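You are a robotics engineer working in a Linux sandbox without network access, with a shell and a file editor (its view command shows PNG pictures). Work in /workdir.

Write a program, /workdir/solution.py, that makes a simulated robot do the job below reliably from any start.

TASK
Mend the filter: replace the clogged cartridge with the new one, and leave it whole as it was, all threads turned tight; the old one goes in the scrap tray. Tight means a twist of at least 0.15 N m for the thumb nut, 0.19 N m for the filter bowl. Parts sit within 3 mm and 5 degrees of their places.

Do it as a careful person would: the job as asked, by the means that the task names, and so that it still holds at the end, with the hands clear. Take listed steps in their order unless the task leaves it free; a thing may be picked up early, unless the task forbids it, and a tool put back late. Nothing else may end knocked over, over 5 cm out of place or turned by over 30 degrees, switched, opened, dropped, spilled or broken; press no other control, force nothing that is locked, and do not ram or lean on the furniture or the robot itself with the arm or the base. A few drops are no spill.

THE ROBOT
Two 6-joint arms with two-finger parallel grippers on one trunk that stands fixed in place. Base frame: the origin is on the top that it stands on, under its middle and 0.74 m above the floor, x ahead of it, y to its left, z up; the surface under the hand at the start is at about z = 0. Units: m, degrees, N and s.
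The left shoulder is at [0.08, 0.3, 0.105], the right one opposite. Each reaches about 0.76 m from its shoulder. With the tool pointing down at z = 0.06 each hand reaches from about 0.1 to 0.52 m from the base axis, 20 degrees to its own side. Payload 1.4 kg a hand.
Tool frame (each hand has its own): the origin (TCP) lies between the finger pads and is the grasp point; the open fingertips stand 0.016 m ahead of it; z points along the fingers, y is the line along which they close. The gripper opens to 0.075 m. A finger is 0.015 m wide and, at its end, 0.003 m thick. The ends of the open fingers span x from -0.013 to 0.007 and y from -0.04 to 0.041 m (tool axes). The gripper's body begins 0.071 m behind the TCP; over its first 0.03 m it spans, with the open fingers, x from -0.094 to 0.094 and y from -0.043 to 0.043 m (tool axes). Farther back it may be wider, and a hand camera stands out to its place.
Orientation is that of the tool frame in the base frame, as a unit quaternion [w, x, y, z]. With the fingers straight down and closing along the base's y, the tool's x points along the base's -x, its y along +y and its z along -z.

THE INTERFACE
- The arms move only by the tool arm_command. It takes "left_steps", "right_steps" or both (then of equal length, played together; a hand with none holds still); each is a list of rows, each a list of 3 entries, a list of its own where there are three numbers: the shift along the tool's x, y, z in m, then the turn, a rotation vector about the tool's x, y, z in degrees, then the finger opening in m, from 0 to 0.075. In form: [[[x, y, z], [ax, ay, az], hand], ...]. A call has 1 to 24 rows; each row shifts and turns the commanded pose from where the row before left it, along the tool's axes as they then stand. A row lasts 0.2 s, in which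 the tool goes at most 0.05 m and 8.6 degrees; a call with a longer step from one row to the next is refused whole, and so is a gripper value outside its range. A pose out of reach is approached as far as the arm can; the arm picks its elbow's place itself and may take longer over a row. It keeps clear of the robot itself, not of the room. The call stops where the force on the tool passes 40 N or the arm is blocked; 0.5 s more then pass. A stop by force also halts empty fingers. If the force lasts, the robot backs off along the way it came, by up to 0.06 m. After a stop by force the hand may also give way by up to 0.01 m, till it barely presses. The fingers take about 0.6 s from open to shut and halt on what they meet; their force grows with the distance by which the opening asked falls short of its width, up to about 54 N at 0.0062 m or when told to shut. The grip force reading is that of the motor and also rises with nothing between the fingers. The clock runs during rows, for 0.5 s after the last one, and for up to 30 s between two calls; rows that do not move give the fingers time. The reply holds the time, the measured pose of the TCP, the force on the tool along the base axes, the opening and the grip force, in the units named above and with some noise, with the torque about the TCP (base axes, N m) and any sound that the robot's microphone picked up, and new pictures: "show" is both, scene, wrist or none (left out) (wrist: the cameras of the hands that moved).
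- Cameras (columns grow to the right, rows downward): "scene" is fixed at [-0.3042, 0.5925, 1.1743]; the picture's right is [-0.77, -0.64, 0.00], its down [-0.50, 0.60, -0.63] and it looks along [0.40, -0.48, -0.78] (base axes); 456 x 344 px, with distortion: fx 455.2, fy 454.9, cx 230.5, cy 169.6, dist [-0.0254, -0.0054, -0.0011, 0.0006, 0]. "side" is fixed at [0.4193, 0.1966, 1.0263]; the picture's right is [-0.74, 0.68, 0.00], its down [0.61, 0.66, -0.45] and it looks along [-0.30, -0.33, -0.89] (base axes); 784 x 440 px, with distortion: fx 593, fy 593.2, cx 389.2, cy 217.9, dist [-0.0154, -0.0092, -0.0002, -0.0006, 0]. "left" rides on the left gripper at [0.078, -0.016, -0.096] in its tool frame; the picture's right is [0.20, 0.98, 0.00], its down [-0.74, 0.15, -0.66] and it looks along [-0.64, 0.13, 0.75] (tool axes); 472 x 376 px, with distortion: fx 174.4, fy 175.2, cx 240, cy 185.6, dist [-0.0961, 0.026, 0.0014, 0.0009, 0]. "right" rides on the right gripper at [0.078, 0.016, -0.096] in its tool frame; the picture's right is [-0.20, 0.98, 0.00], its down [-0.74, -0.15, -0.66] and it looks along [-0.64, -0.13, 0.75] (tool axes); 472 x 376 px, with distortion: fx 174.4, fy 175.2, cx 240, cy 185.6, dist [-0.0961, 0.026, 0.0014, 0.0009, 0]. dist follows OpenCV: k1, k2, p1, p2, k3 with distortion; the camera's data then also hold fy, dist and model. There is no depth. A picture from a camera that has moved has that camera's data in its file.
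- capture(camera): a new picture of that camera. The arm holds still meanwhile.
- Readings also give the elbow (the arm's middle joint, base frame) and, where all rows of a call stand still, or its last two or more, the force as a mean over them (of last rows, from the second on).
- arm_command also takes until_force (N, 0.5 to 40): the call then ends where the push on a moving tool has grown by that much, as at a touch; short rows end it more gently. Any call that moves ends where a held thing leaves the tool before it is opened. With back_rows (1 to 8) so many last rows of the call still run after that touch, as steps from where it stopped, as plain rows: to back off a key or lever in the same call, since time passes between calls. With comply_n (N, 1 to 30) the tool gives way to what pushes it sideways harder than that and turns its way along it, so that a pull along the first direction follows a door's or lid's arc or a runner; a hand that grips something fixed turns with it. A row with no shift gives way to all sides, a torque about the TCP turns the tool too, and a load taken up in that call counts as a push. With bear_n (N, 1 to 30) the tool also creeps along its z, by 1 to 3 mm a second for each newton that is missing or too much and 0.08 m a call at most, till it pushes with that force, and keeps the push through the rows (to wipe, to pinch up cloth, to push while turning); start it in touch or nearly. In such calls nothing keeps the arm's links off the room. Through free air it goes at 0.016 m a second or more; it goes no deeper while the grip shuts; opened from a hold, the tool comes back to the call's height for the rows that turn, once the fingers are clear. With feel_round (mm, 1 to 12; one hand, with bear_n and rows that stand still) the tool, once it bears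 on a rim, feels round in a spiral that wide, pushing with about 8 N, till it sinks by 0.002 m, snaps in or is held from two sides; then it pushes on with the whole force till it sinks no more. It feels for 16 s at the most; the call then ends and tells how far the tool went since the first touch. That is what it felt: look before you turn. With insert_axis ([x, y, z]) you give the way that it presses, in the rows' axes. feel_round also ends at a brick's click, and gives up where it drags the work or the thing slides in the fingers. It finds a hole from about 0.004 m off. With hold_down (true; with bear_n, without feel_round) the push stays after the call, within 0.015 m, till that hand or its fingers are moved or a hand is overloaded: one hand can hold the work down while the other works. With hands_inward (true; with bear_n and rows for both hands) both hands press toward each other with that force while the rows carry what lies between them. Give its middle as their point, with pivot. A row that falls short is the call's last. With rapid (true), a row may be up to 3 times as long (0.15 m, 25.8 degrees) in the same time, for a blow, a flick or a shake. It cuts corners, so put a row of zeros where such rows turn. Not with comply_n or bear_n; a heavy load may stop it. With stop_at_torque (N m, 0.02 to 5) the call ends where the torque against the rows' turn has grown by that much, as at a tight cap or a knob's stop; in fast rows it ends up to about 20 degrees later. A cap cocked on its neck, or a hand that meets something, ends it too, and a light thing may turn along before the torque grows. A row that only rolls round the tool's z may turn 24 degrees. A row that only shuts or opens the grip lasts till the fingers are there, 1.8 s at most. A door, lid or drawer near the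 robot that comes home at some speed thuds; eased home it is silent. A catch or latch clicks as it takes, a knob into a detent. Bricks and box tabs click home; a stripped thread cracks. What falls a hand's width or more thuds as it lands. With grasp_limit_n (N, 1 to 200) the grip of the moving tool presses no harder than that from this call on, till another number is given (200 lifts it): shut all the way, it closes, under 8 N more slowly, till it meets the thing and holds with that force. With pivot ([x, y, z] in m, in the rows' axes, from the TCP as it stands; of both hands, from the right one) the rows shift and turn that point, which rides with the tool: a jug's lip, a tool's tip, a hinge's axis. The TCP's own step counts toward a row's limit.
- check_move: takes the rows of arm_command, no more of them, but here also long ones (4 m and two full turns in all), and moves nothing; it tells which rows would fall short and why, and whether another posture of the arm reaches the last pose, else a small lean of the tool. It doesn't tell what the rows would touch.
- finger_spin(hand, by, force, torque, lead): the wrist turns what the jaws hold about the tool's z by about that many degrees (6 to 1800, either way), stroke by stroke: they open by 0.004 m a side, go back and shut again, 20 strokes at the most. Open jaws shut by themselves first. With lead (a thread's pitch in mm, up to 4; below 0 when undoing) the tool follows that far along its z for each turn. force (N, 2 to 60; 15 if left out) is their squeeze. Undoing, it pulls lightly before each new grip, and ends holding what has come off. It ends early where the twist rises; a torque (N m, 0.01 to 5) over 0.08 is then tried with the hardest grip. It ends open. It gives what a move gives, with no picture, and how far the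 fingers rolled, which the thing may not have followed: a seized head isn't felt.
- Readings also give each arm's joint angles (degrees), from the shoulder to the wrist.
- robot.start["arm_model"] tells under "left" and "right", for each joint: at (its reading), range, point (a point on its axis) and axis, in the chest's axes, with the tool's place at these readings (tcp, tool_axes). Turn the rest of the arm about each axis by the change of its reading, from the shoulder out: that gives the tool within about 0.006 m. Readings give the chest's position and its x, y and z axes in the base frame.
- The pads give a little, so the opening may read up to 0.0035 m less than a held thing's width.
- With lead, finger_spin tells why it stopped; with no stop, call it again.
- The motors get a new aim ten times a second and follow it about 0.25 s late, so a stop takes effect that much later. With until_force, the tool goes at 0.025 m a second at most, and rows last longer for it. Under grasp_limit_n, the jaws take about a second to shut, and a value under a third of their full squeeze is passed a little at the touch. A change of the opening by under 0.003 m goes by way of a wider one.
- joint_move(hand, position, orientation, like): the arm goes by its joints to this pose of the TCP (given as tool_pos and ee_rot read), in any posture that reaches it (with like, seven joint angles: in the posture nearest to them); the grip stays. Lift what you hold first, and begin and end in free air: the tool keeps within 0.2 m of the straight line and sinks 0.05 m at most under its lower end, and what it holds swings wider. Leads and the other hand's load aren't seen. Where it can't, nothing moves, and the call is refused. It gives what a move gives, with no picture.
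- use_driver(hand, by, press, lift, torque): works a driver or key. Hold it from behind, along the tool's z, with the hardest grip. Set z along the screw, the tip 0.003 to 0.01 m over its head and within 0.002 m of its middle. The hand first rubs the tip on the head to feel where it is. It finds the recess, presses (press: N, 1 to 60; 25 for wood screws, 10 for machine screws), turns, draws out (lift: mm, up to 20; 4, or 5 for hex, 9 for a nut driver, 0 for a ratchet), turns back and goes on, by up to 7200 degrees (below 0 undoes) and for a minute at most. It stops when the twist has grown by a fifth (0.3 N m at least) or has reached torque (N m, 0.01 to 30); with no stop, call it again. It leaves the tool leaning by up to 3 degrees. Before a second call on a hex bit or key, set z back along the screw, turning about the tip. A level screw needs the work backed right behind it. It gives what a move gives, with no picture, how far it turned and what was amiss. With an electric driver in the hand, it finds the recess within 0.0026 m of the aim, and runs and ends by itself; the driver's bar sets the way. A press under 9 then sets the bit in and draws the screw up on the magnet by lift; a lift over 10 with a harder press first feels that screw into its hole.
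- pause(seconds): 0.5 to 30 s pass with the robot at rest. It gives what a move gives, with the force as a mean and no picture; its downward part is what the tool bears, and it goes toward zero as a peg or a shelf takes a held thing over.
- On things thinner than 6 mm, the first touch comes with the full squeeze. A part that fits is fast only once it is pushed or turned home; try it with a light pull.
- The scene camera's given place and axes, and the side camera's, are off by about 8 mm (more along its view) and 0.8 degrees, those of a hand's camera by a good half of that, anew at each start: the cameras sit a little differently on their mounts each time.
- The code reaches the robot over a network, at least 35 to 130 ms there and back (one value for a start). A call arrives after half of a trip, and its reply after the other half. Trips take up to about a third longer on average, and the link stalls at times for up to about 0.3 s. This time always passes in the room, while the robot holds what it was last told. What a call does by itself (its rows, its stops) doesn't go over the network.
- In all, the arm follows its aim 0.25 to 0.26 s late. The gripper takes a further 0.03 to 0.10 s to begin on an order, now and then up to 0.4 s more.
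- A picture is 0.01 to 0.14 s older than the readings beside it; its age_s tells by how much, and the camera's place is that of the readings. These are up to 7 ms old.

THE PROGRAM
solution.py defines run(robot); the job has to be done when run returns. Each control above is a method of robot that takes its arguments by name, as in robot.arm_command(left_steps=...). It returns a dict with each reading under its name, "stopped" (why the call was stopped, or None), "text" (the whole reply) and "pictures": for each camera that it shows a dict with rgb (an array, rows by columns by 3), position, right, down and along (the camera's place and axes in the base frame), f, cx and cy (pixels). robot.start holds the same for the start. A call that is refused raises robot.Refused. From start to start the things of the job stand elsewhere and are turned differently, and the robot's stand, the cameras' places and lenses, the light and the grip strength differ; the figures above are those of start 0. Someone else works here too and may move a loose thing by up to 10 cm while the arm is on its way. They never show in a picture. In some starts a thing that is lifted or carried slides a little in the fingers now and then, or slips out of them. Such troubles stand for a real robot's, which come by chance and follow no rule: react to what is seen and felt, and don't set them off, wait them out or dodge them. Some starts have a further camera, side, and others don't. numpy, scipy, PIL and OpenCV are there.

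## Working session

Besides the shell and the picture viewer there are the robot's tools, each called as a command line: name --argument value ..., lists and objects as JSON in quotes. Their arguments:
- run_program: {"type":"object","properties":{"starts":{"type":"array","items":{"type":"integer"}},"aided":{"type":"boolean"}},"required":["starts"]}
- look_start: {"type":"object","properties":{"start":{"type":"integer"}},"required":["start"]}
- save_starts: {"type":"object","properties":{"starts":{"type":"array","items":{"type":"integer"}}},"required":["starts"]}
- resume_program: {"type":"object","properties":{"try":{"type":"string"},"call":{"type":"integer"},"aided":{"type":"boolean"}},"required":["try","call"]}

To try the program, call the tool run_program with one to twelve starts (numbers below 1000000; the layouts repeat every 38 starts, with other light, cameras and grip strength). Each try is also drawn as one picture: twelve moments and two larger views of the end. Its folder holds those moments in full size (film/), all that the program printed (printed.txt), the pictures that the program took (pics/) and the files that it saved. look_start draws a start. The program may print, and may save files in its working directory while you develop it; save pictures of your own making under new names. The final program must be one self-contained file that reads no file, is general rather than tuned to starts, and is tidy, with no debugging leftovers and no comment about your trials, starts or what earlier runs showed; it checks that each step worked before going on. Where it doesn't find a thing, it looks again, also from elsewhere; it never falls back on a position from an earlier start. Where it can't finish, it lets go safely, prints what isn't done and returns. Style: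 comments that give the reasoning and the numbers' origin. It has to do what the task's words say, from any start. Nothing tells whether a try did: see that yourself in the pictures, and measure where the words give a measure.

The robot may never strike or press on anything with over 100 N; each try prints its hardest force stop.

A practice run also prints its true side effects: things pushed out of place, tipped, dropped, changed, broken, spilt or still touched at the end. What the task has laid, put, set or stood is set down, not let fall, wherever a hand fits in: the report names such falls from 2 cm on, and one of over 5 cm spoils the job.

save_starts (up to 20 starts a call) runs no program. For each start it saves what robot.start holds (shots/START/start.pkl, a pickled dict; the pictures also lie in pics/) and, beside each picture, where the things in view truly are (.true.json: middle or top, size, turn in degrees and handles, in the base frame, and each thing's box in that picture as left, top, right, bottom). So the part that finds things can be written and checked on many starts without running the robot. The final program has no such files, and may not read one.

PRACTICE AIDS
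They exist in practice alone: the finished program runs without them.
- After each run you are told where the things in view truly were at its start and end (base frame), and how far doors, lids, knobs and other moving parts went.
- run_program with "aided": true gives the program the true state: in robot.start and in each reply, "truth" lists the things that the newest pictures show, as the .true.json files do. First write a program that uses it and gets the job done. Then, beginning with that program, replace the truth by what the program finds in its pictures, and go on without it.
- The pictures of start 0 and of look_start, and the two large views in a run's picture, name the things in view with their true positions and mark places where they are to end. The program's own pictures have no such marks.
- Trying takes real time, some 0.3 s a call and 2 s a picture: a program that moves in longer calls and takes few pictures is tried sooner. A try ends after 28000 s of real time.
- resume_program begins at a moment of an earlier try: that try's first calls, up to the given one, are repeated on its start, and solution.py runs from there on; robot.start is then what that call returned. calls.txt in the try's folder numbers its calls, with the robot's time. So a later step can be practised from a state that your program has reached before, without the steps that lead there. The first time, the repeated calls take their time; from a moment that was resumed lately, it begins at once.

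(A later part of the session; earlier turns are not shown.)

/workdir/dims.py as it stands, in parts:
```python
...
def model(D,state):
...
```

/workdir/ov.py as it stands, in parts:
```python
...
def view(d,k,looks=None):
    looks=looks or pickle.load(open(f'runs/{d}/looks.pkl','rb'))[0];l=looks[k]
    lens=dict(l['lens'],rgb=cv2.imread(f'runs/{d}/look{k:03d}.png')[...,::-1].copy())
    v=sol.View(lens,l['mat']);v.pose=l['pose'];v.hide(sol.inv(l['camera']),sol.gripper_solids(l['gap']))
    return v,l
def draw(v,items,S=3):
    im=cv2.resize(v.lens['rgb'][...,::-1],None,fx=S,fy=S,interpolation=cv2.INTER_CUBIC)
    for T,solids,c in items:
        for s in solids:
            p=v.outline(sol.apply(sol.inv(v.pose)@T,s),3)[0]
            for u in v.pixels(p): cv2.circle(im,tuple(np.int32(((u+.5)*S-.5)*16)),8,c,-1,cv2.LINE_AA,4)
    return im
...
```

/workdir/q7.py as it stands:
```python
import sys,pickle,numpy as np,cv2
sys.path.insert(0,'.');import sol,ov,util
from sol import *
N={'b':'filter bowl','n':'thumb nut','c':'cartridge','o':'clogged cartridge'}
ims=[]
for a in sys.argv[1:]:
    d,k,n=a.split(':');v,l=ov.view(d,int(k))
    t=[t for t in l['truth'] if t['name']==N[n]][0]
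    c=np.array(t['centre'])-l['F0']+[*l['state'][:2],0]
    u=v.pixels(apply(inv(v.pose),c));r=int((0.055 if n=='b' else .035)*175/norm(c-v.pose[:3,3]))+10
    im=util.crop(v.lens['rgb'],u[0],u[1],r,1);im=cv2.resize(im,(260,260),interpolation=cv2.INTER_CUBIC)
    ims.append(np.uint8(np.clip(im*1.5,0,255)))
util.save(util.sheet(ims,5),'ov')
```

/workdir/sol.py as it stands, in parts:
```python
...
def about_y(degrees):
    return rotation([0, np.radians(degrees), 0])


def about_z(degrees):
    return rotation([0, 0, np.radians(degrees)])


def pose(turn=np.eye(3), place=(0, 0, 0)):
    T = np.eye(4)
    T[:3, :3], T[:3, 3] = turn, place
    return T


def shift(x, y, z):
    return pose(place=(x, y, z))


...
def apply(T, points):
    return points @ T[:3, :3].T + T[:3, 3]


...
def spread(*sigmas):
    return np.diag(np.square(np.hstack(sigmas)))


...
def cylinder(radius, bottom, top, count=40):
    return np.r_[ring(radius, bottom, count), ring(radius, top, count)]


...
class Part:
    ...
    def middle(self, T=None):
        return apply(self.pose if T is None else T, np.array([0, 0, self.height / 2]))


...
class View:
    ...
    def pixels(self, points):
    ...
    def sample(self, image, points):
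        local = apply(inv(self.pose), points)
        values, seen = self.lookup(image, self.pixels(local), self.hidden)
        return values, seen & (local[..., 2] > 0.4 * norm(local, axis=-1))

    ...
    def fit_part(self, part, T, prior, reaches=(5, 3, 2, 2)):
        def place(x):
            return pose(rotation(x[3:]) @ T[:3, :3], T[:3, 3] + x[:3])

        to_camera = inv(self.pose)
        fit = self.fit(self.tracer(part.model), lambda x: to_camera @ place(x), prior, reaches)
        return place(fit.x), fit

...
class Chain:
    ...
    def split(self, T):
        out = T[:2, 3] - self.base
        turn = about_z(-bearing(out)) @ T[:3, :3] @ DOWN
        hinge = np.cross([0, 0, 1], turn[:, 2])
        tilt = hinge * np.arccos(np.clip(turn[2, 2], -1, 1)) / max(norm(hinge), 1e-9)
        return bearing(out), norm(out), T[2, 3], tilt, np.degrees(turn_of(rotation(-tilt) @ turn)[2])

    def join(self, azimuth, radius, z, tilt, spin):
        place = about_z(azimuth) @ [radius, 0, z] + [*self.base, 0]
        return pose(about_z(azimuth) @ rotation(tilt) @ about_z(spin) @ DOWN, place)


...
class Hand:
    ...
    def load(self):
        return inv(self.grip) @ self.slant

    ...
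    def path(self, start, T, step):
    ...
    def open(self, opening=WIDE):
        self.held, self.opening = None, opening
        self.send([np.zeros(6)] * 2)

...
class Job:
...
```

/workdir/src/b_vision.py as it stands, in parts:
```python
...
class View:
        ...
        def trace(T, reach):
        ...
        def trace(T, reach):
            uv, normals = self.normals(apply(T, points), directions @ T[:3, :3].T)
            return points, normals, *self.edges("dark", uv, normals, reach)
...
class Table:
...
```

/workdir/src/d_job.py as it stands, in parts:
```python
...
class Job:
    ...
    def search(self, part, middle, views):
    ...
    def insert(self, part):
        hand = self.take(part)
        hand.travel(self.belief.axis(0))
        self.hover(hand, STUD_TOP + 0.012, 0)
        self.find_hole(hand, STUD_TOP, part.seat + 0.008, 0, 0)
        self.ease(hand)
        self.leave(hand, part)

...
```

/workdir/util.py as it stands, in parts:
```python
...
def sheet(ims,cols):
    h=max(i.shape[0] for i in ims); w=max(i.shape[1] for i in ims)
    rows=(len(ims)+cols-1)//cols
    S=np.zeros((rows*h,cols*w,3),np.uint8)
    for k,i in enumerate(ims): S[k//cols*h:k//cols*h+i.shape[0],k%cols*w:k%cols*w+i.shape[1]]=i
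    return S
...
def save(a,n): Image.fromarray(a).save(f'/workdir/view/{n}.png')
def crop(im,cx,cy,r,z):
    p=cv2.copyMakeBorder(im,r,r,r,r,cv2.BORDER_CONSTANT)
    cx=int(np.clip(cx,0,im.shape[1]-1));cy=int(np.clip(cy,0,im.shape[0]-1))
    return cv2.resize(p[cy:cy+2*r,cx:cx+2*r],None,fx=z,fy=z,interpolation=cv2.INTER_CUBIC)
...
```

```bash
cd /workdir && cat > ev.sh <<'E'
#!/bin/bash
# ev.sh run n [part]: events after the first mishap
sed -n '/>>>/,$p' runs/$1/trace.txt | grep -a "LOOK\|SIGHT\|WAY.*True\|>>>\|LEVEL\|shut\|truth" | python -c "
import sys,re
p=sys.argv[1];o=''
for l in sys.stdin:
    l=l.strip()
    if l.startswith('LOOK'): o+='\n'+' '.join(l.split()[:3])+' '+re.search(r' p (\[.*?\])',l)[1]
    elif l.startswith('truth'):
        m=re.search(p+r' \[.*?\] y\S+ t\S+',l);o+=' T '+(m[0] if m else '-')
    elif l.startswith('SIGHT'): o+=' S '+re.sub(r'SIGHT .*?(\(array|False)',r'\1',l).replace('array','').replace(\"'\",'')[:90]
    elif 'shut' in l: o+='\n  '+' '.join(l.split()[:3])+l[l.index(' op'):]
    else: o+='\n  '+l
print(re.sub(' +',' ',re.sub(r'(\d\d)\.\d?(?!\d)',r'\1',o)))
" ${3:-bowl} | head -${2:-30} | cut -c1-210
E
chmod +x ev.sh; ./ev.sh 026_start0 26; ./ev.sh 026_start11 24; ./ev.sh 026_start12 22
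```

```text
 >>> Another go: INJECTED drop of filter bowl tilt 28
LOOK 5 fixed [-151 -24 165] T bowl [-127 -63 -15] y33 t91
LOOK 6 fixed [ 0.9 -0.6 140] T bowl [-127 -63 -15] y33 t91
 LEVEL filter bowl None ['0.49', '0.50'] S (([-149, -29, 28 ]), lying -58) [0.72, 0.23, 0.39, 1.00, 0.38, 0.61, 0.00, 0.62] S False [0.07, 0.26, 0.28]
 WAY right [-125 -67 7. ] sp65 lean 0 True
LOOK 7 fixed [-123 -65 139] T bowl [-127 -63 -15] y33 t91 S (([-149, -30 , 28 ]), lying -58) [0.53, 0.41, 0.44, 0.29, 0.74, 1.00, 0.17, 0.35]
LOOK 8 fixed [-123 -68 56] T bowl [-127 -63 -15] y33 t91 S (([-149, -30, 28 ]), lying -57) [0.20, 0.55, 1.00, 0.09, 0.18]
LOOK 9 fixed [-124 -69 9.2] T bowl [-127 -63 -15] y33 t91 S (([-141, -43, 28 ]), lying -57) [0.26, 0.71]
 WAY right [-117 -80 7. ] sp71 lean 0 True
LOOK 10 fixed [-117 -78 139] T bowl [-127 -63 -15] y33 t91 S (([-149, -30, 28 ]), lying -56) [0.13, 0.78, 1.00, 0.58, 0.45, 0.17, 0.77]
LOOK 11 fixed [-123 -68 55] T bowl [-127 -63 -15] y33 t91 S (([-149, -29, 28 ]), lying -58) [0.14, 0.59, 1.00, 0.20, 0.12]
LOOK 12 fixed [-126 -69 9.4] T bowl [-127 -63 -15] y33 t91 S (([-141, -43 , 28 ]), lying -56) [0.21, 0.69]
 WAY right [-116 -80 7. ] sp72 lean 0 True
LOOK 13 fixed [-118 -78 139] T bowl [-127 -63 -15] y33 t91 S (([-148, -29, 28 ]), lying -60) [0.31, 0.49, 0.49, 0.49, 0.81, 1.00, 0.28, 0.84, 0
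LOOK 14 fixed [-125 -69 56] T bowl [-127 -63 -15] y33 t91 S (([-149, -30, 28 ]), lying -58) [0.17, 0.47, 1.00, 0.15, 0.10]
LOOK 15 fixed [-126 -68 9.8] T bowl [-127 -63 -15] y33 t91 S (([-141, -43, 28 ]), lying -56) [0.26, 0.58]
 WAY right [-116 -80 7. ] sp72 lean 0 True
LOOK 16 fixed [-117 -77 138] T bowl [-127 -63 -15] y33 t91 S (([-148, -29, 28 ]), lying -61) [0.27, 0.51, 0.45, 0.76, 1.00, 0.28, 0.87, 0.47, 0
LOOK 17 fixed [-126 -68 56] T bowl [-127 -63 -15] y33 t91 S (([-149, -30 , 28 ]), lying -58) [0.19, 0.50, 1.00, 0.19, 0.08]
LOOK 18 fixed [-126 -68 8.5] T bowl [-127 -63 -15] y33 t91 S (([-141, -42, 28 ]), lying -56) [0.26, 0.70]
 WAY right [-116 -80 7. ] sp72 lean 0 True
LOOK 19 fixed [-115 -77 140] T bowl [-127 -63 -15] y33 t91 S (([-148, -29, 28 ]), lying -59) [0.14, 0.53, 0.43, 0.71, 1.00, 0.56, 0.28, 0.14, 0
LOOK 20 fixed [-124 -66 56] T bowl [-127 -63 -15] y33 t91 S (([-149, -30 , 28 ]), lying -59) [0.14, 0.49, 1.00, 0.17, 0.10]
LOOK 21 fixed [-125 -68 10] T bowl [-127 -63 -15] y33 t91 S (([-141, -43 , 28 ]), lying -57) [0.17, 0.68]
 WAY right [-116 -80 7. ] sp71 lean 0 True

 >>> Another go: INJECTED drop of filter bowl tilt 14
LOOK 5 fixed [-72 -97 162] T bowl [ -94 -151 -15] y-42 t91
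LOOK 6 fixed [ 1.8 -0.3 138] T bowl [ -94 -151 -15] y-42 t91
 LEVEL filter bowl None ['0.40', '0.41'] S (([ -66, -120 , 28 ]), lying -131) [0.44, 0.31, 0.90, 0.93, 0.53, 0.32, 0.32, 0.94, S False [0.33, 0.48, 0.00, 0.40, 0.79, 0.35, 0.34, 0.27, 0.30]
 WAY right [ -96 -154 7. ] sp-2 lean 0 True
LOOK 7 fixed [ -94 -153 135] T bowl [ -94 -151 -15] y-42 t91 S (([ -68, -121, 28 ]), lying -132) [0.34, 0.73, 0.83, 0.40, 0.88]
LOOK 8 fixed [ -99 -156 51] T bowl [ -94 -151 -15] y-42 t91 S False [0.29, 0.46, 0.78, 0.09, 0.21]
LOOK 9 fixed [-100 -155 135] T bowl [ -94 -151 -15] y-42 t91 S (([ -68, -120, 28 ]), lying -130) [0.42, 0.12, 0.16, 0.76, 0.41, 0.69, 0.87, 0.22, 
LOOK 10 fixed [ -74 -183 188] T bowl [ -94 -151 -15] y-42 t91 S (([-203, 228, 0. ]), up) [0.11, 0.66, 0.00, 0.52, 0.79, 0.50, 0.58, 0.23, 0.33, 0.
LOOK 11 fixed [-72 186 192] T bowl [ -94 -151 -15] y-42 t91 S (([-204, -224, -0. ]), up) [0.00, 0.00, 0.00, 0.59, 0.20, 0.41, 1.00, 0.94]
LOOK 12 fixed [ -30 -301 188] T bowl [ -94 -151 -15] y-42 t91 S (([22, 19, 35]), lying 140) [0.36, 0.20, 0.58, 0.60, 0.35, 0.50, 0.47, 0.49, 0.32, 0
LOOK 13 fixed [-30 298 190] T bowl [ -94 -151 -15] y-42 t91 S (([235, -49 , 28 ]), lying -153) [0.05, 0.57, 0.13, 0.23, 0.21, 0.31, 0.03, 0.13, 0.6
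LOOK 14 fixed [-178 -123 188] T bowl [ -94 -151 -15] y-42 t91 S (([-66, 177, 28 ]), lying -26) [0.25, 0.24, 0.54, 0.87, 0.08, 0.64, 0.56, 0.00, 0.00
LOOK 15 fixed [-178 122 193] T bowl [ -94 -151 -15] y-42 t91 S (([ 43, -26, 35]), lying -126) [0.00, 0.00, 0.00, 0.00, 0.68, 0.92, 1.00, 0.00, 0.9
 WAY right [ 16 -62 14] sp7 lean 40 True
LOOK 16 fixed [ 16 -66 136 ] T bowl [ -94 -151 -15] y-42 t91 S False [0.29, 0.36, 0.46, 0.30, 0.31, 0.05, 0.14]
LOOK 17 fixed [ 16 -65 136] T bowl [ -94 -151 -15] y-42 t91 S False [0.20, 0.43, 0.47, 0.23, 0.16, 0.36, 0.49]
LOOK 18 fixed [ -84 -195 188 ] T bowl [ -94 -151 -15] y-42 t91 S (([ 84, -176, 28 ]), lying 101) [0.18, 0.55, 0.87, 0.12, 0.18, 0.59, 0.61, 0.00, 0
LOOK 19 fixed [-73 183 191] T bowl [ -94 -151 -15] y-42 t91 S False [0.00, 0.00, 0.00, 0.27]
LOOK 20 fixed [ -47 -303 185] T bowl [ -94 -151 -15] y-42 t91 S (([21, 42, 7.2]), up) [0.90, 0.27, 0.66, 0.27, 0.50, 0.52, 0.49, 0.53]
LOOK 21 fixed [-30 298 191] T bowl [ -94 -151 -15] y-42 t91 S (([ 28, -21, 35]), lying -151) [0.07, 0.42, 0.59, 0.41, 0.37]
LOOK 22 fixed [-182 -139 185] T bowl [ -94 -151 -15] y-42 t91 S (([32, 17 , 35]), lying 127) [0.23, 0.81, 0.54, 0.83, 0.03, 0.23, 0.30, 0.09, 0.60, 0
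LOOK 23 fixed [-180 122 190] T bowl [ -94 -151 -15] y-42 t91 S False [0.00, 0.00, 0.00, 0.68, 0.77, 0.43, 0.48, 0.15, 0.13, 0.80]

 >>> Another go: INJECTED drop of filter bowl tilt 35
LOOK 4 fixed [-60 142 170] T bowl [-25 206 -15] y-81 t91
 >>> Another go: the left arm was held back.
LOOK 5 fixed [ 1. -9.1 197] T bowl [-25 206 -15] y-81 t91
LOOK 6 fixed [ 0.2 -0.1 139] T bowl [-25 206 -15] y-81 t91
 LEVEL filter bowl None ['0.41', '0.44'] S (([ 187, -202, 28 ]), lying -123) [0.50, 0.57, 0.24, 0.35, 0.45, 0.87] S (([241 , -57, 28 ]), lying -112) [0.46, 0.75, 0.33, 0.30, 0.28, 0.12]
 WAY right [224 -99 7. ] sp31 lean 40 True
LOOK 7 fixed [ 231 -105 143 ] T bowl [-25 206 -15] y-81 t91 S False []
LOOK 8 fixed [ 231 -105 144 ] T bowl [-25 206 -15] y-81 t91 S False []
LOOK 9 fixed [-132 22 188] T bowl [-25 206 -15] y-81 t91 S (([-64, 197, 28 ]), lying 14) [0.10, 0.32, 0.00, 0.01, 0.67, 0.97]
LOOK 10 NOFIX [-143 -358 190] T bowl [-25 206 -15] y-81 t91 S (([-58, 211, 28 ]), lying -25) [0.49, 0.73, 0.83, 0.06, 0.35, 0.55, 0.73]
 WAY left [-17 192 7. ] sp-38 lean 0 True
LOOK 11 fixed [-18 195 140] T bowl [-25 206 -15] y-81 t91 S (([-64, 204, 28 ]), lying 5) [0.47, 0.96, 0.91, 0.61, 0.43, 0.42, 0.20, 0.69, 0.11]
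 WAY left [-20 208 7. ] sp-12 lean 0 True
LOOK 12 fixed [-19 207 140] T bowl [-25 206 -15] y-81 t91 S (([-65, 205, 28 ]), lying 4) [0.68, 0.97, 0.91, 0.64, 0.40, 0.24, 0.06, 0.39, 0.24]
LOOK 13 fixed [-22 207 57] T bowl [-25 206 -15] y-81 t91 S False [0.40, 0.34, 0.83, 0.09, 0.10]
LOOK 14 fixed [-20 208 138] T bowl [-25 206 -15] y-81 t91 S (([-65, 204, 28 ]), lying 4) [0.20, 0.63, 0.91, 0.91, 0.37, 0.05]
LOOK 15 fixed [-133 21 189] T bowl [-25 206 -15] y-81 t91 S (([ -56, -139, 28 ]), lying -157) [0.42, 1.00, 1.00, 0.65, 0.82]
LOOK 16 NOFIX [-143 -357 190] T bowl [-25 206 -15] y-81 t91 S (([-60, 205, 28 ]), lying -22) [0.38, 0.45, 0.82, 0.06, 0.34, 0.64, 0.20]
LOOK 17 fixed [-91 137 189] T bowl [-25 206 -15] y-81 t91 S (([-64, 204 , 28 ]), lying 4) [1.00, 1.00]
LOOK 18 NOFIX [-105 -463 190] T bowl [-25 206 -15] y-81 t91 S (([ 183, -113 , 28 ]), lying -35) [0.54, 0.57, 0.63, 0.44, 0.50, 0.51, 0.45]
```

```bash
cd /workdir && sed -i 's/(0.055 if/(0.07 if/; s/(260,260)/(300,300)/' q7.py && python q7.py 026_start0:5:b 026_start0:6:b 026_start0:7:b 026_start0:8:b 026_start0:9:b 026_start11:5:b 026_start11:6:b 026_start11:7:b 026_start11:8:b 026_start11:10:b 026_start12:4:b 026_start12:6:b 026_start12:9:b 026_start12:11:b 026_start12:13:b 026_start3:5:b 026_start3:7:b 026_start3:8:b 026_start3:9:b 026_start3:10:b
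```

```text
(no output)
```

View /workdir/view/ov.png

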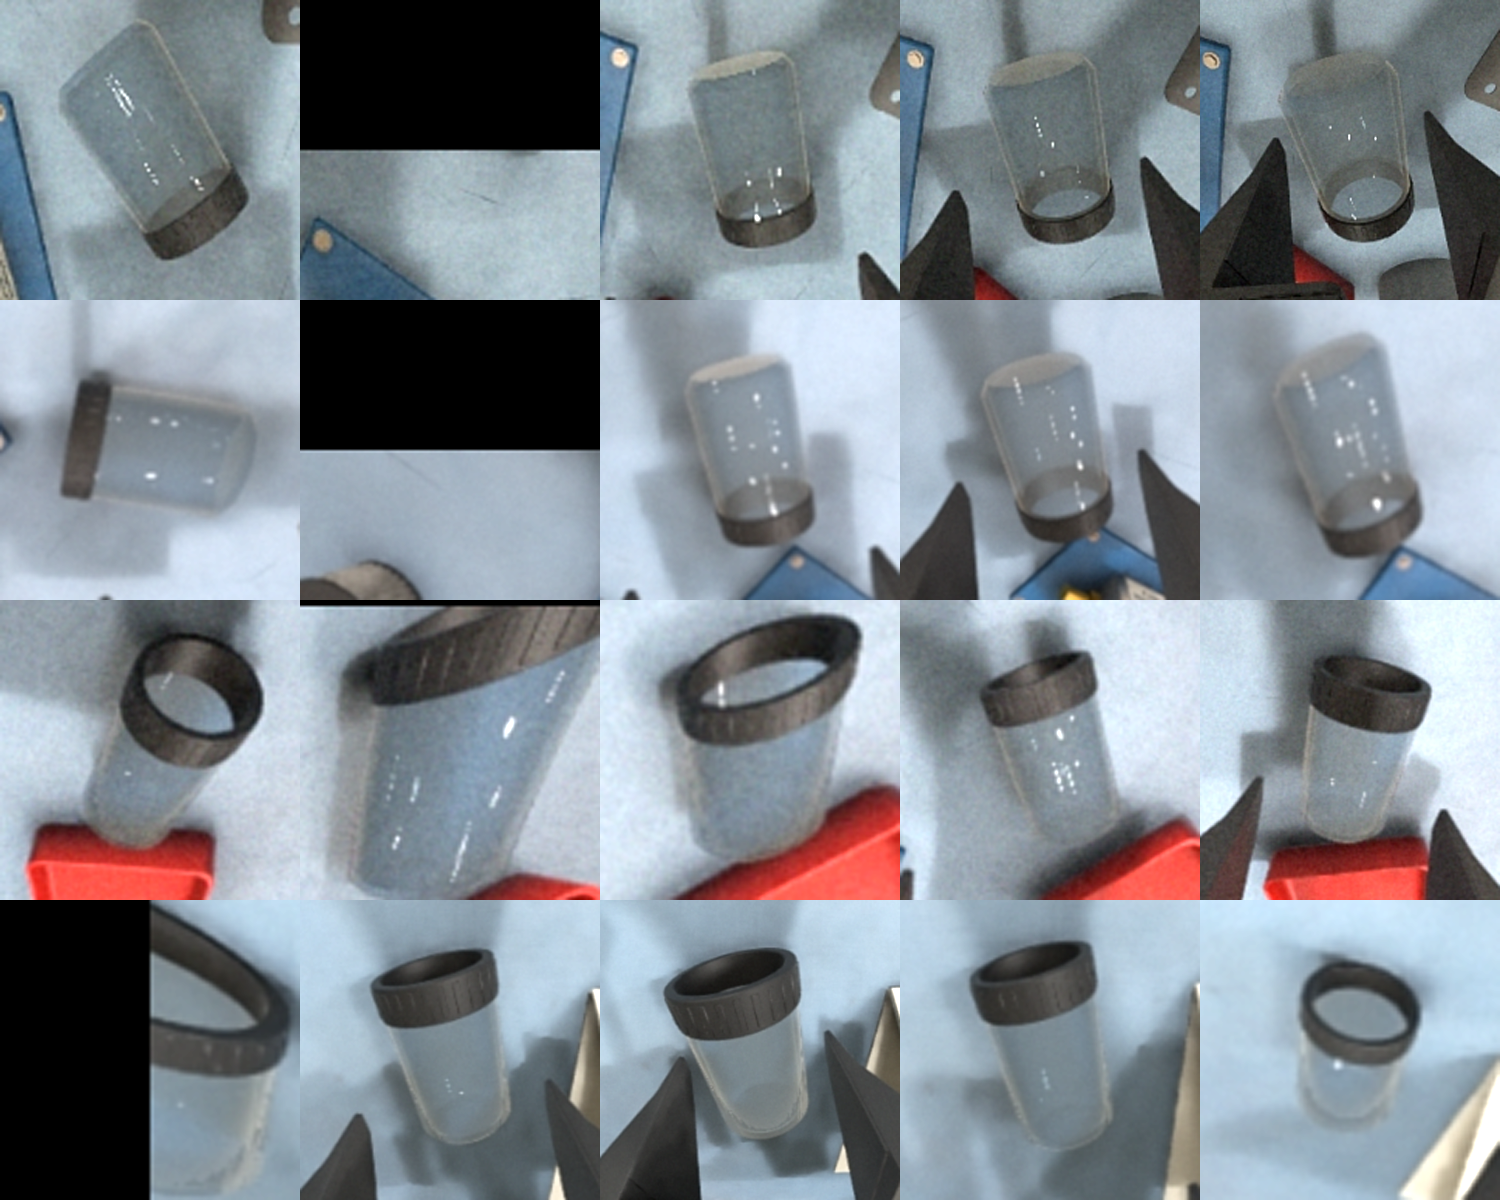

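```bash
cd /workdir && cat > map.py <<'E'
import sys,pickle,numpy as np,cv2,re
sys.path.insert(0,'.');import sol,util
T=sol.Table();ims=[]
for d in sys.argv[1:]:
    looks,bare,low=pickle.load(open(f'runs/{d}/looks.pkl','rb'));f=lambda a:np.unpackbits(a)[:T.low.size].reshape(T.low.shape)
    im=np.uint8(f(bare)[...,None]*[120,140,100]+f(low)[...,None]*[0,0,110]);im=cv2.resize(im,None,fx=2,fy=2,interpolation=0)
    px=lambda p:(int((p[1]+.85)/.005*2),int((p[0]+.25)/.005*2));ax=looks[0]['state'][:2];last={}
    for l in open(f'runs/{d}/trace.txt'):
        m=re.match(r'[\d.]+ (\w) (\S+) n\d+ p \[(.*?)\].* F \[(.*?)\]',l)
        if m:
            p=np.array(m[3].split(),float)[:2]/1000+ax
            if m[1] in last: cv2.line(im,px(last[m[1]]),px(p),(255,255,0) if m[1]=='l' else (0,255,0))
            last[m[1]]=p
    ims.append(np.ascontiguousarray(im[::-1,::-1][:, 60:-60]))
util.save(util.sheet(ims,2),'ov')
E
python map.py 026_start0 026_start3 026_start11 026_start12; ./ev.sh 026_start0 60 | tail -22 | cut -c1-150; ./ev.sh 026_start3 16 | cut -c1-150
```

```text
 WAY right [-116 -80 7. ] sp72 lean 0 True
LOOK 13 fixed [-118 -78 139] T bowl [-127 -63 -15] y33 t91 S (([-148, -29, 28 ]), lying -60) [0.31, 0.49, 0.49, 0.49, 0.81, 1.00, 0.28, 0.84, 0
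LOOK 14 fixed [-125 -69 56] T bowl [-127 -63 -15] y33 t91 S (([-149, -30, 28 ]), lying -58) [0.17, 0.47, 1.00, 0.15, 0.10]
LOOK 15 fixed [-126 -68 9.8] T bowl [-127 -63 -15] y33 t91 S (([-141, -43, 28 ]), lying -56) [0.26, 0.58]
 WAY right [-116 -80 7. ] sp72 lean 0 True
LOOK 16 fixed [-117 -77 138] T bowl [-127 -63 -15] y33 t91 S (([-148, -29, 28 ]), lying -61) [0.27, 0.51, 0.45, 0.76, 1.00, 0.28, 0.87, 0.47, 0
LOOK 17 fixed [-126 -68 56] T bowl [-127 -63 -15] y33 t91 S (([-149, -30 , 28 ]), lying -58) [0.19, 0.50, 1.00, 0.19, 0.08]
LOOK 18 fixed [-126 -68 8.5] T bowl [-127 -63 -15] y33 t91 S (([-141, -42, 28 ]), lying -56) [0.26, 0.70]
 WAY right [-116 -80 7. ] sp72 lean 0 True
LOOK 19 fixed [-115 -77 140] T bowl [-127 -63 -15] y33 t91 S (([-148, -29, 28 ]), lying -59) [0.14, 0.53, 0.43, 0.71, 1.00, 0.56, 0.28, 0.14, 0
LOOK 20 fixed [-124 -66 56] T bowl [-127 -63 -15] y33 t91 S (([-149, -30 , 28 ]), lying -59) [0.14, 0.49, 1.00, 0.17, 0.10]
LOOK 21 fixed [-125 -68 10] T bowl [-127 -63 -15] y33 t91 S (([-141, -43 , 28 ]), lying -57) [0.17, 0.68]
 WAY right [-116 -80 7. ] sp71 lean 0 True
LOOK 22 fixed [-115 -77 140] T bowl [-127 -63 -15] y33 t91 S (([-149, -30, 28 ]), lying -56) [0.38, 0.51, 0.47, 0.52, 1.00, 0.26, 0.90]
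LOOK 23 fixed [-123 -68 57] T bowl [-127 -63 -15] y33 t91 S (([-149, -29, 28 ]), lying -60) [0.12, 0.58, 1.00, 0.13, 0.03]
LOOK 24 fixed [-126 -67 8.6] T bowl [-127 -63 -15] y33 t91 S False [0.22, 0.48]
LOOK 25 fixed [-126 -67 136] T bowl [-127 -63 -15] y33 t91 S (([-149, -29, 28 ]), lying -58) [0.26, 0.00, 0.43, 0.34, 0.77, 1.00, 0.49, 0.00, 0
LOOK 26 fixed [-72 -83 185] T bowl [-127 -63 -15] y33 t91 S (([220, 38, 28 ]), lying 119) [0.10, 0.60, 0.67, 0.75, 0.40, 1.00, 0.15, 0.19, 0.33
LOOK 27 fixed [-69 288 189] T bowl [-127 -63 -15] y33 t91 S (([ -46, -215, 28 ]), lying 5) [0.52, 0.55, 0.77, 0.71, 0.64, 0.00, 0.88, 0.96]
LOOK 28 fixed [ -30 -199 188 ] T bowl [-127 -63 -15] y33 t91 S (([210, 55, 28 ]), lying -68) [0.31, 0.27, 0.60, 0.76, 0.29, 0.31, 0.32, 0.27, 0.32
 WAY right [227 13 7. ] sp-94 lean -40 True
LOOK 29 fixed [231 11 141] T bowl [-127 -63 -15] y33 t91 S (([268, 81, 28 ]), lying -59) [0.52, 0.58]

 >>> Another go: INJECTED drop of filter bowl tilt 28
LOOK 4 fixed [ 80 -225 164] T bowl [ 194 -224 -15] y-93 t91
LOOK 5 fixed [ 1.4 -0.6 139] T bowl [ 194 -224 -15] y-93 t91
 LEVEL filter bowl None ['0.40', '0.41'] S (([ 153, -224, 28 ]), lying -3) [0.70, 0.25, 0.12, 0.48, 1.00, 1.00, 0.54, 0.62, 0. S False [0.33, 0.04, 0.
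 WAY right [ 198 -226 7. ] sp-6 lean 0 True
LOOK 6 NOFIX [ 197 -225 140] T bowl [ 194 -224 -15] y-93 t91 S (([ 153, -222, 28 ]), lying -3) [0.12, 0.03, 0.97, 0.97, 0.03, 0.54, 0.12, 0.52, 0.
LOOK 7 NOFIX [ 198 -224 58] T bowl [ 194 -224 -15] y-93 t91 S (([ 152, -222, 27]), lying -3) [0.03, 0.96, 0.94, 0.05, 0.03]
LOOK 8 NOFIX [ 198 -224 9.4] T bowl [ 194 -224 -15] y-93 t91 S False [0.32, 0.15, 0.09]
LOOK 9 NOFIX [ 200 -223 134] T bowl [ 194 -224 -15] y-93 t91 S (([ 153, -223 , 28 ]), lying -2) [0.95, 0.92, 0.08, 0.38]
LOOK 10 fixed [ -19 -134 189] T bowl [ 194 -224 -15] y-93 t91 S (([-154, 274, 0. ]), up) [0.65, 0.89, 0.36, 0.53, 0.50, 1.00, 1.00, 0.66, 0.32, 0.
LOOK 11 fixed [-21 235 190] T bowl [ 194 -224 -15] y-93 t91 S (([-108, -465, 28 ]), lying 158) [0.57, 0.62, 0.80, 0.02]
LOOK 12 fixed [ 21 -250 188] T bowl [ 194 -224 -15] y-93 t91 S (([ 182 , -223, -0. ]), up) [0.94, 0.33, 0.29, 0.35, 0.89, 0.84, 0.29, 0.25]
LOOK 13 fixed [ 18 351 189] T bowl [ 194 -224 -15] y-93 t91 S False [0.00, 0.73, 0.08, 0.24, 0.20, 0.20, 0.52]
LOOK 14 fixed [-127 -72 189] T bowl [ 194 -224 -15] y-93 t91 S (([16, 14, 35]), lying -174) [0.41, 0.60, 0.55, 0.10, 0.55, 0.00, 0.92]
LOOK 15 fixed [-127 174 189 ] T bowl [ 194 -224 -15] y-93 t91 S (([ 37 , -39, 35]), lying -132) [0.54, 0.45, 0.66, 0.77, 0.10, 0.85, 0.42, 0.41]
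```

View /workdir/view/ov.png

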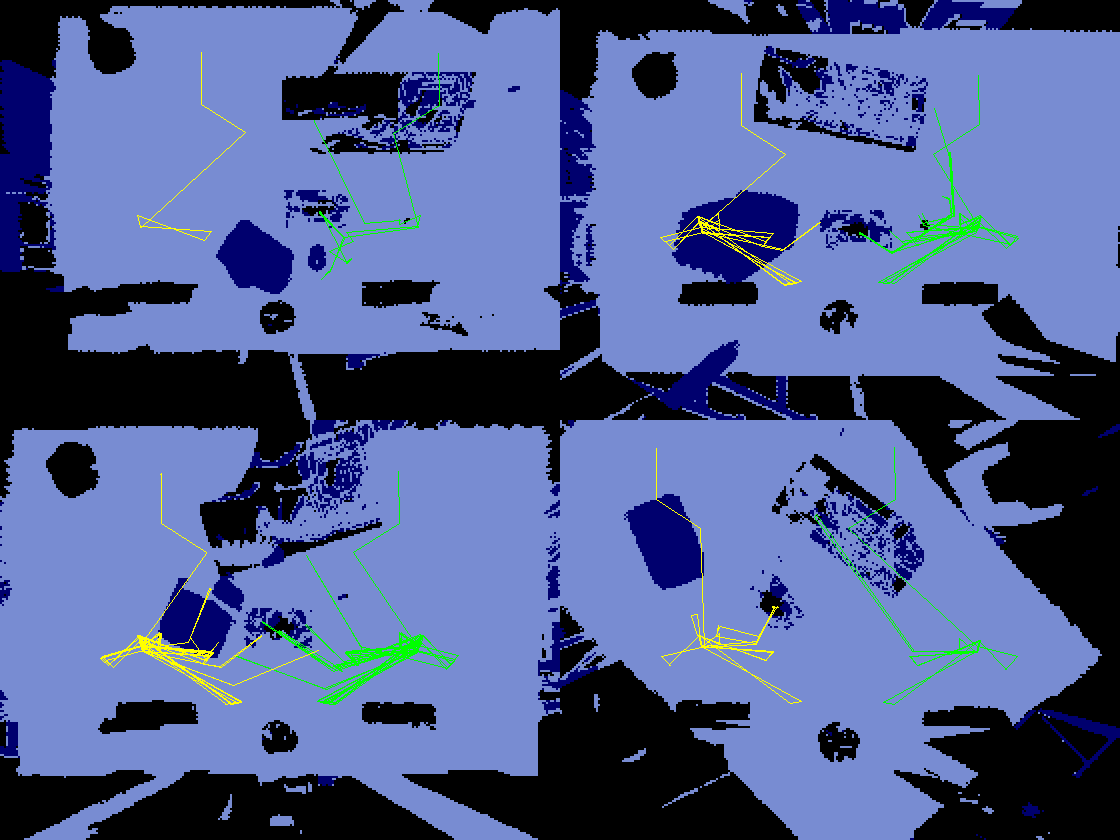

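View /workdir/runs/026_start3/film.png

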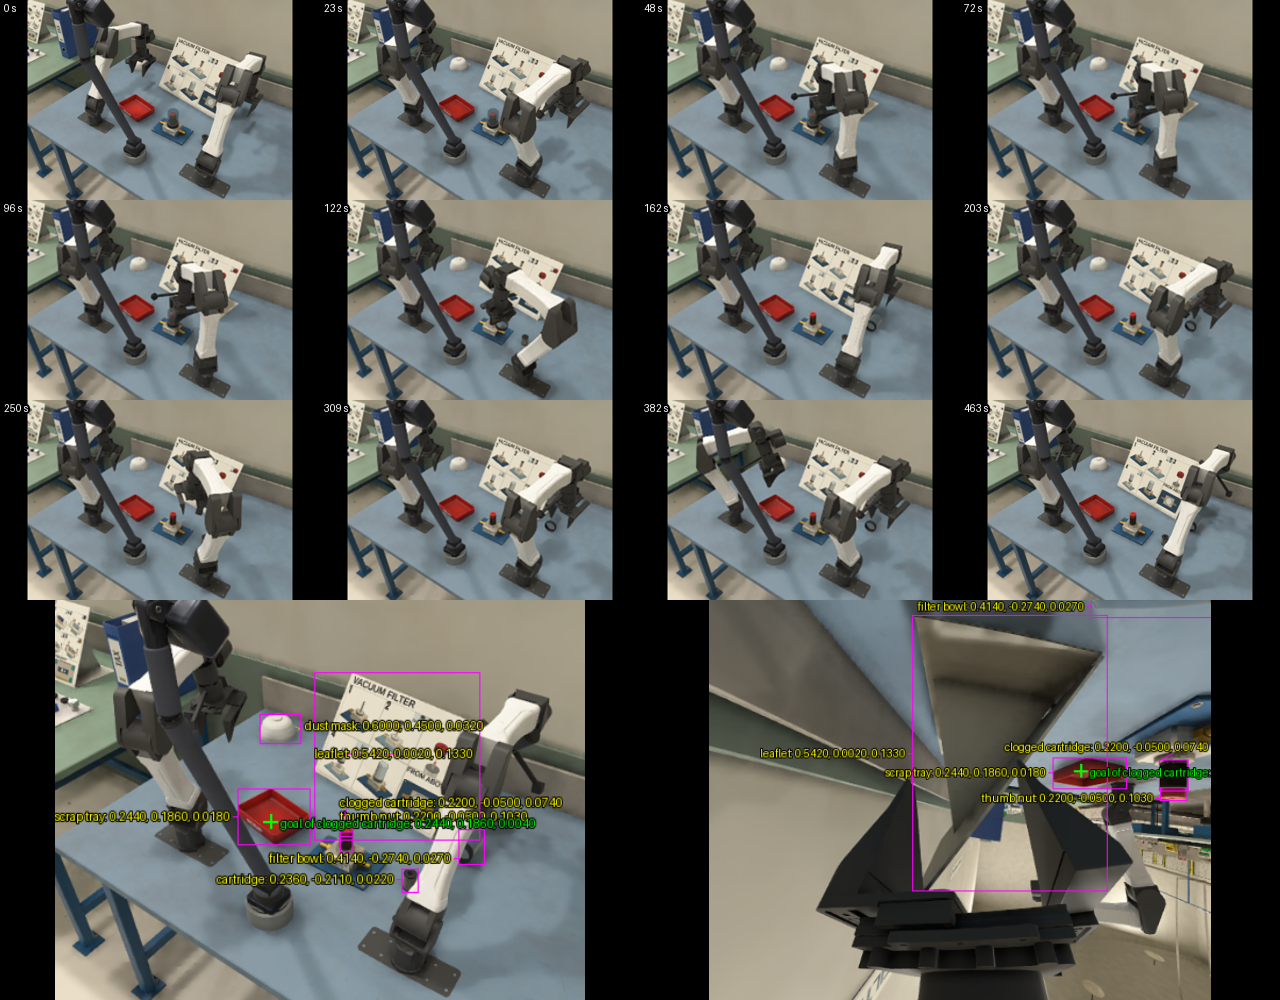

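```bash
cd /workdir && cat > q8.py <<'E'
import sys,pickle,numpy as np,cv2,glob
sys.path.insert(0,'.');import sol,ov,util
from sol import *
np.set_printoptions(suppress=True,precision=2,linewidth=200)
class R: start=util.load(0)
part=Job(R).bowl;V=[]
for d in sorted(glob.glob('runs/026_*')):
    looks=pickle.load(open(d+'/looks.pkl','rb'))[0];seen=[]
    for k,l in enumerate(looks):
        t=[t for t in l['truth'] if t['name']=='filter bowl']
        if not t or t[0].get('tilt',0)<80: continue
        c=np.array(t[0]['centre'])-l['F0']+[*l['state'][:2],0]
        if norm(c-l['pose'][:3,3])>0.27 or any(norm(l['pose'][:3,3]-s)<.02 for s in seen): continue
        v,_=ov.view(d[5:],k,looks);T=pose(about_z(t[0]['yaw']-90)@about_y(91),c)@shift(0,0,-.042)
        if v.sample(v.hidden,apply(T,part.solid))[1].mean()<.9: continue
        seen.append(l['pose'][:3,3]);V.append((v,T))
print(len(V))
for r in (.027,.0275,.028,.0285):
    o=[]
    for band in (.012,.013,.014,.015,.016,.017):
        part.model=[(cylinder(r,0,band),'dark')]
        o.append(np.mean([v.fit_part(part,T,spread(.005,.005,.001,.02,.02,.1),(5,3,2,1.5))[1].quality for v,T in V]))
    print(r,np.array(o))
part.model=[(cylinder(.0275,0,.014),'dark')];ims=[]
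for v,T in V[:12]:
    T=v.fit_part(part,T,spread(.005,.005,.001,.02,.02,.1))[0]
    im=ov.draw(v,[(T,[part.model[0][0],cylinder(.026,.014,.084)],(0,255,0))],5)
    u=v.pixels(apply(inv(v.pose),part.middle(T)))*5;ims.append(np.uint8(np.clip(util.crop(im[...,::-1].copy(),*u,200,1)*1.4,0,255)))
util.save(util.sheet(ims[:8],4),'ov')
E
python q8.py
```

```text
14
0.027 [0.33 0.34 0.44 0.43 0.41 0.39]
0.0275 [0.36 0.44 0.45 0.44 0.41 0.38]
0.028 [0.4  0.43 0.42 0.39 0.38 0.35]
0.0285 [0.4  0.41 0.4  0.37 0.36 0.33]
```

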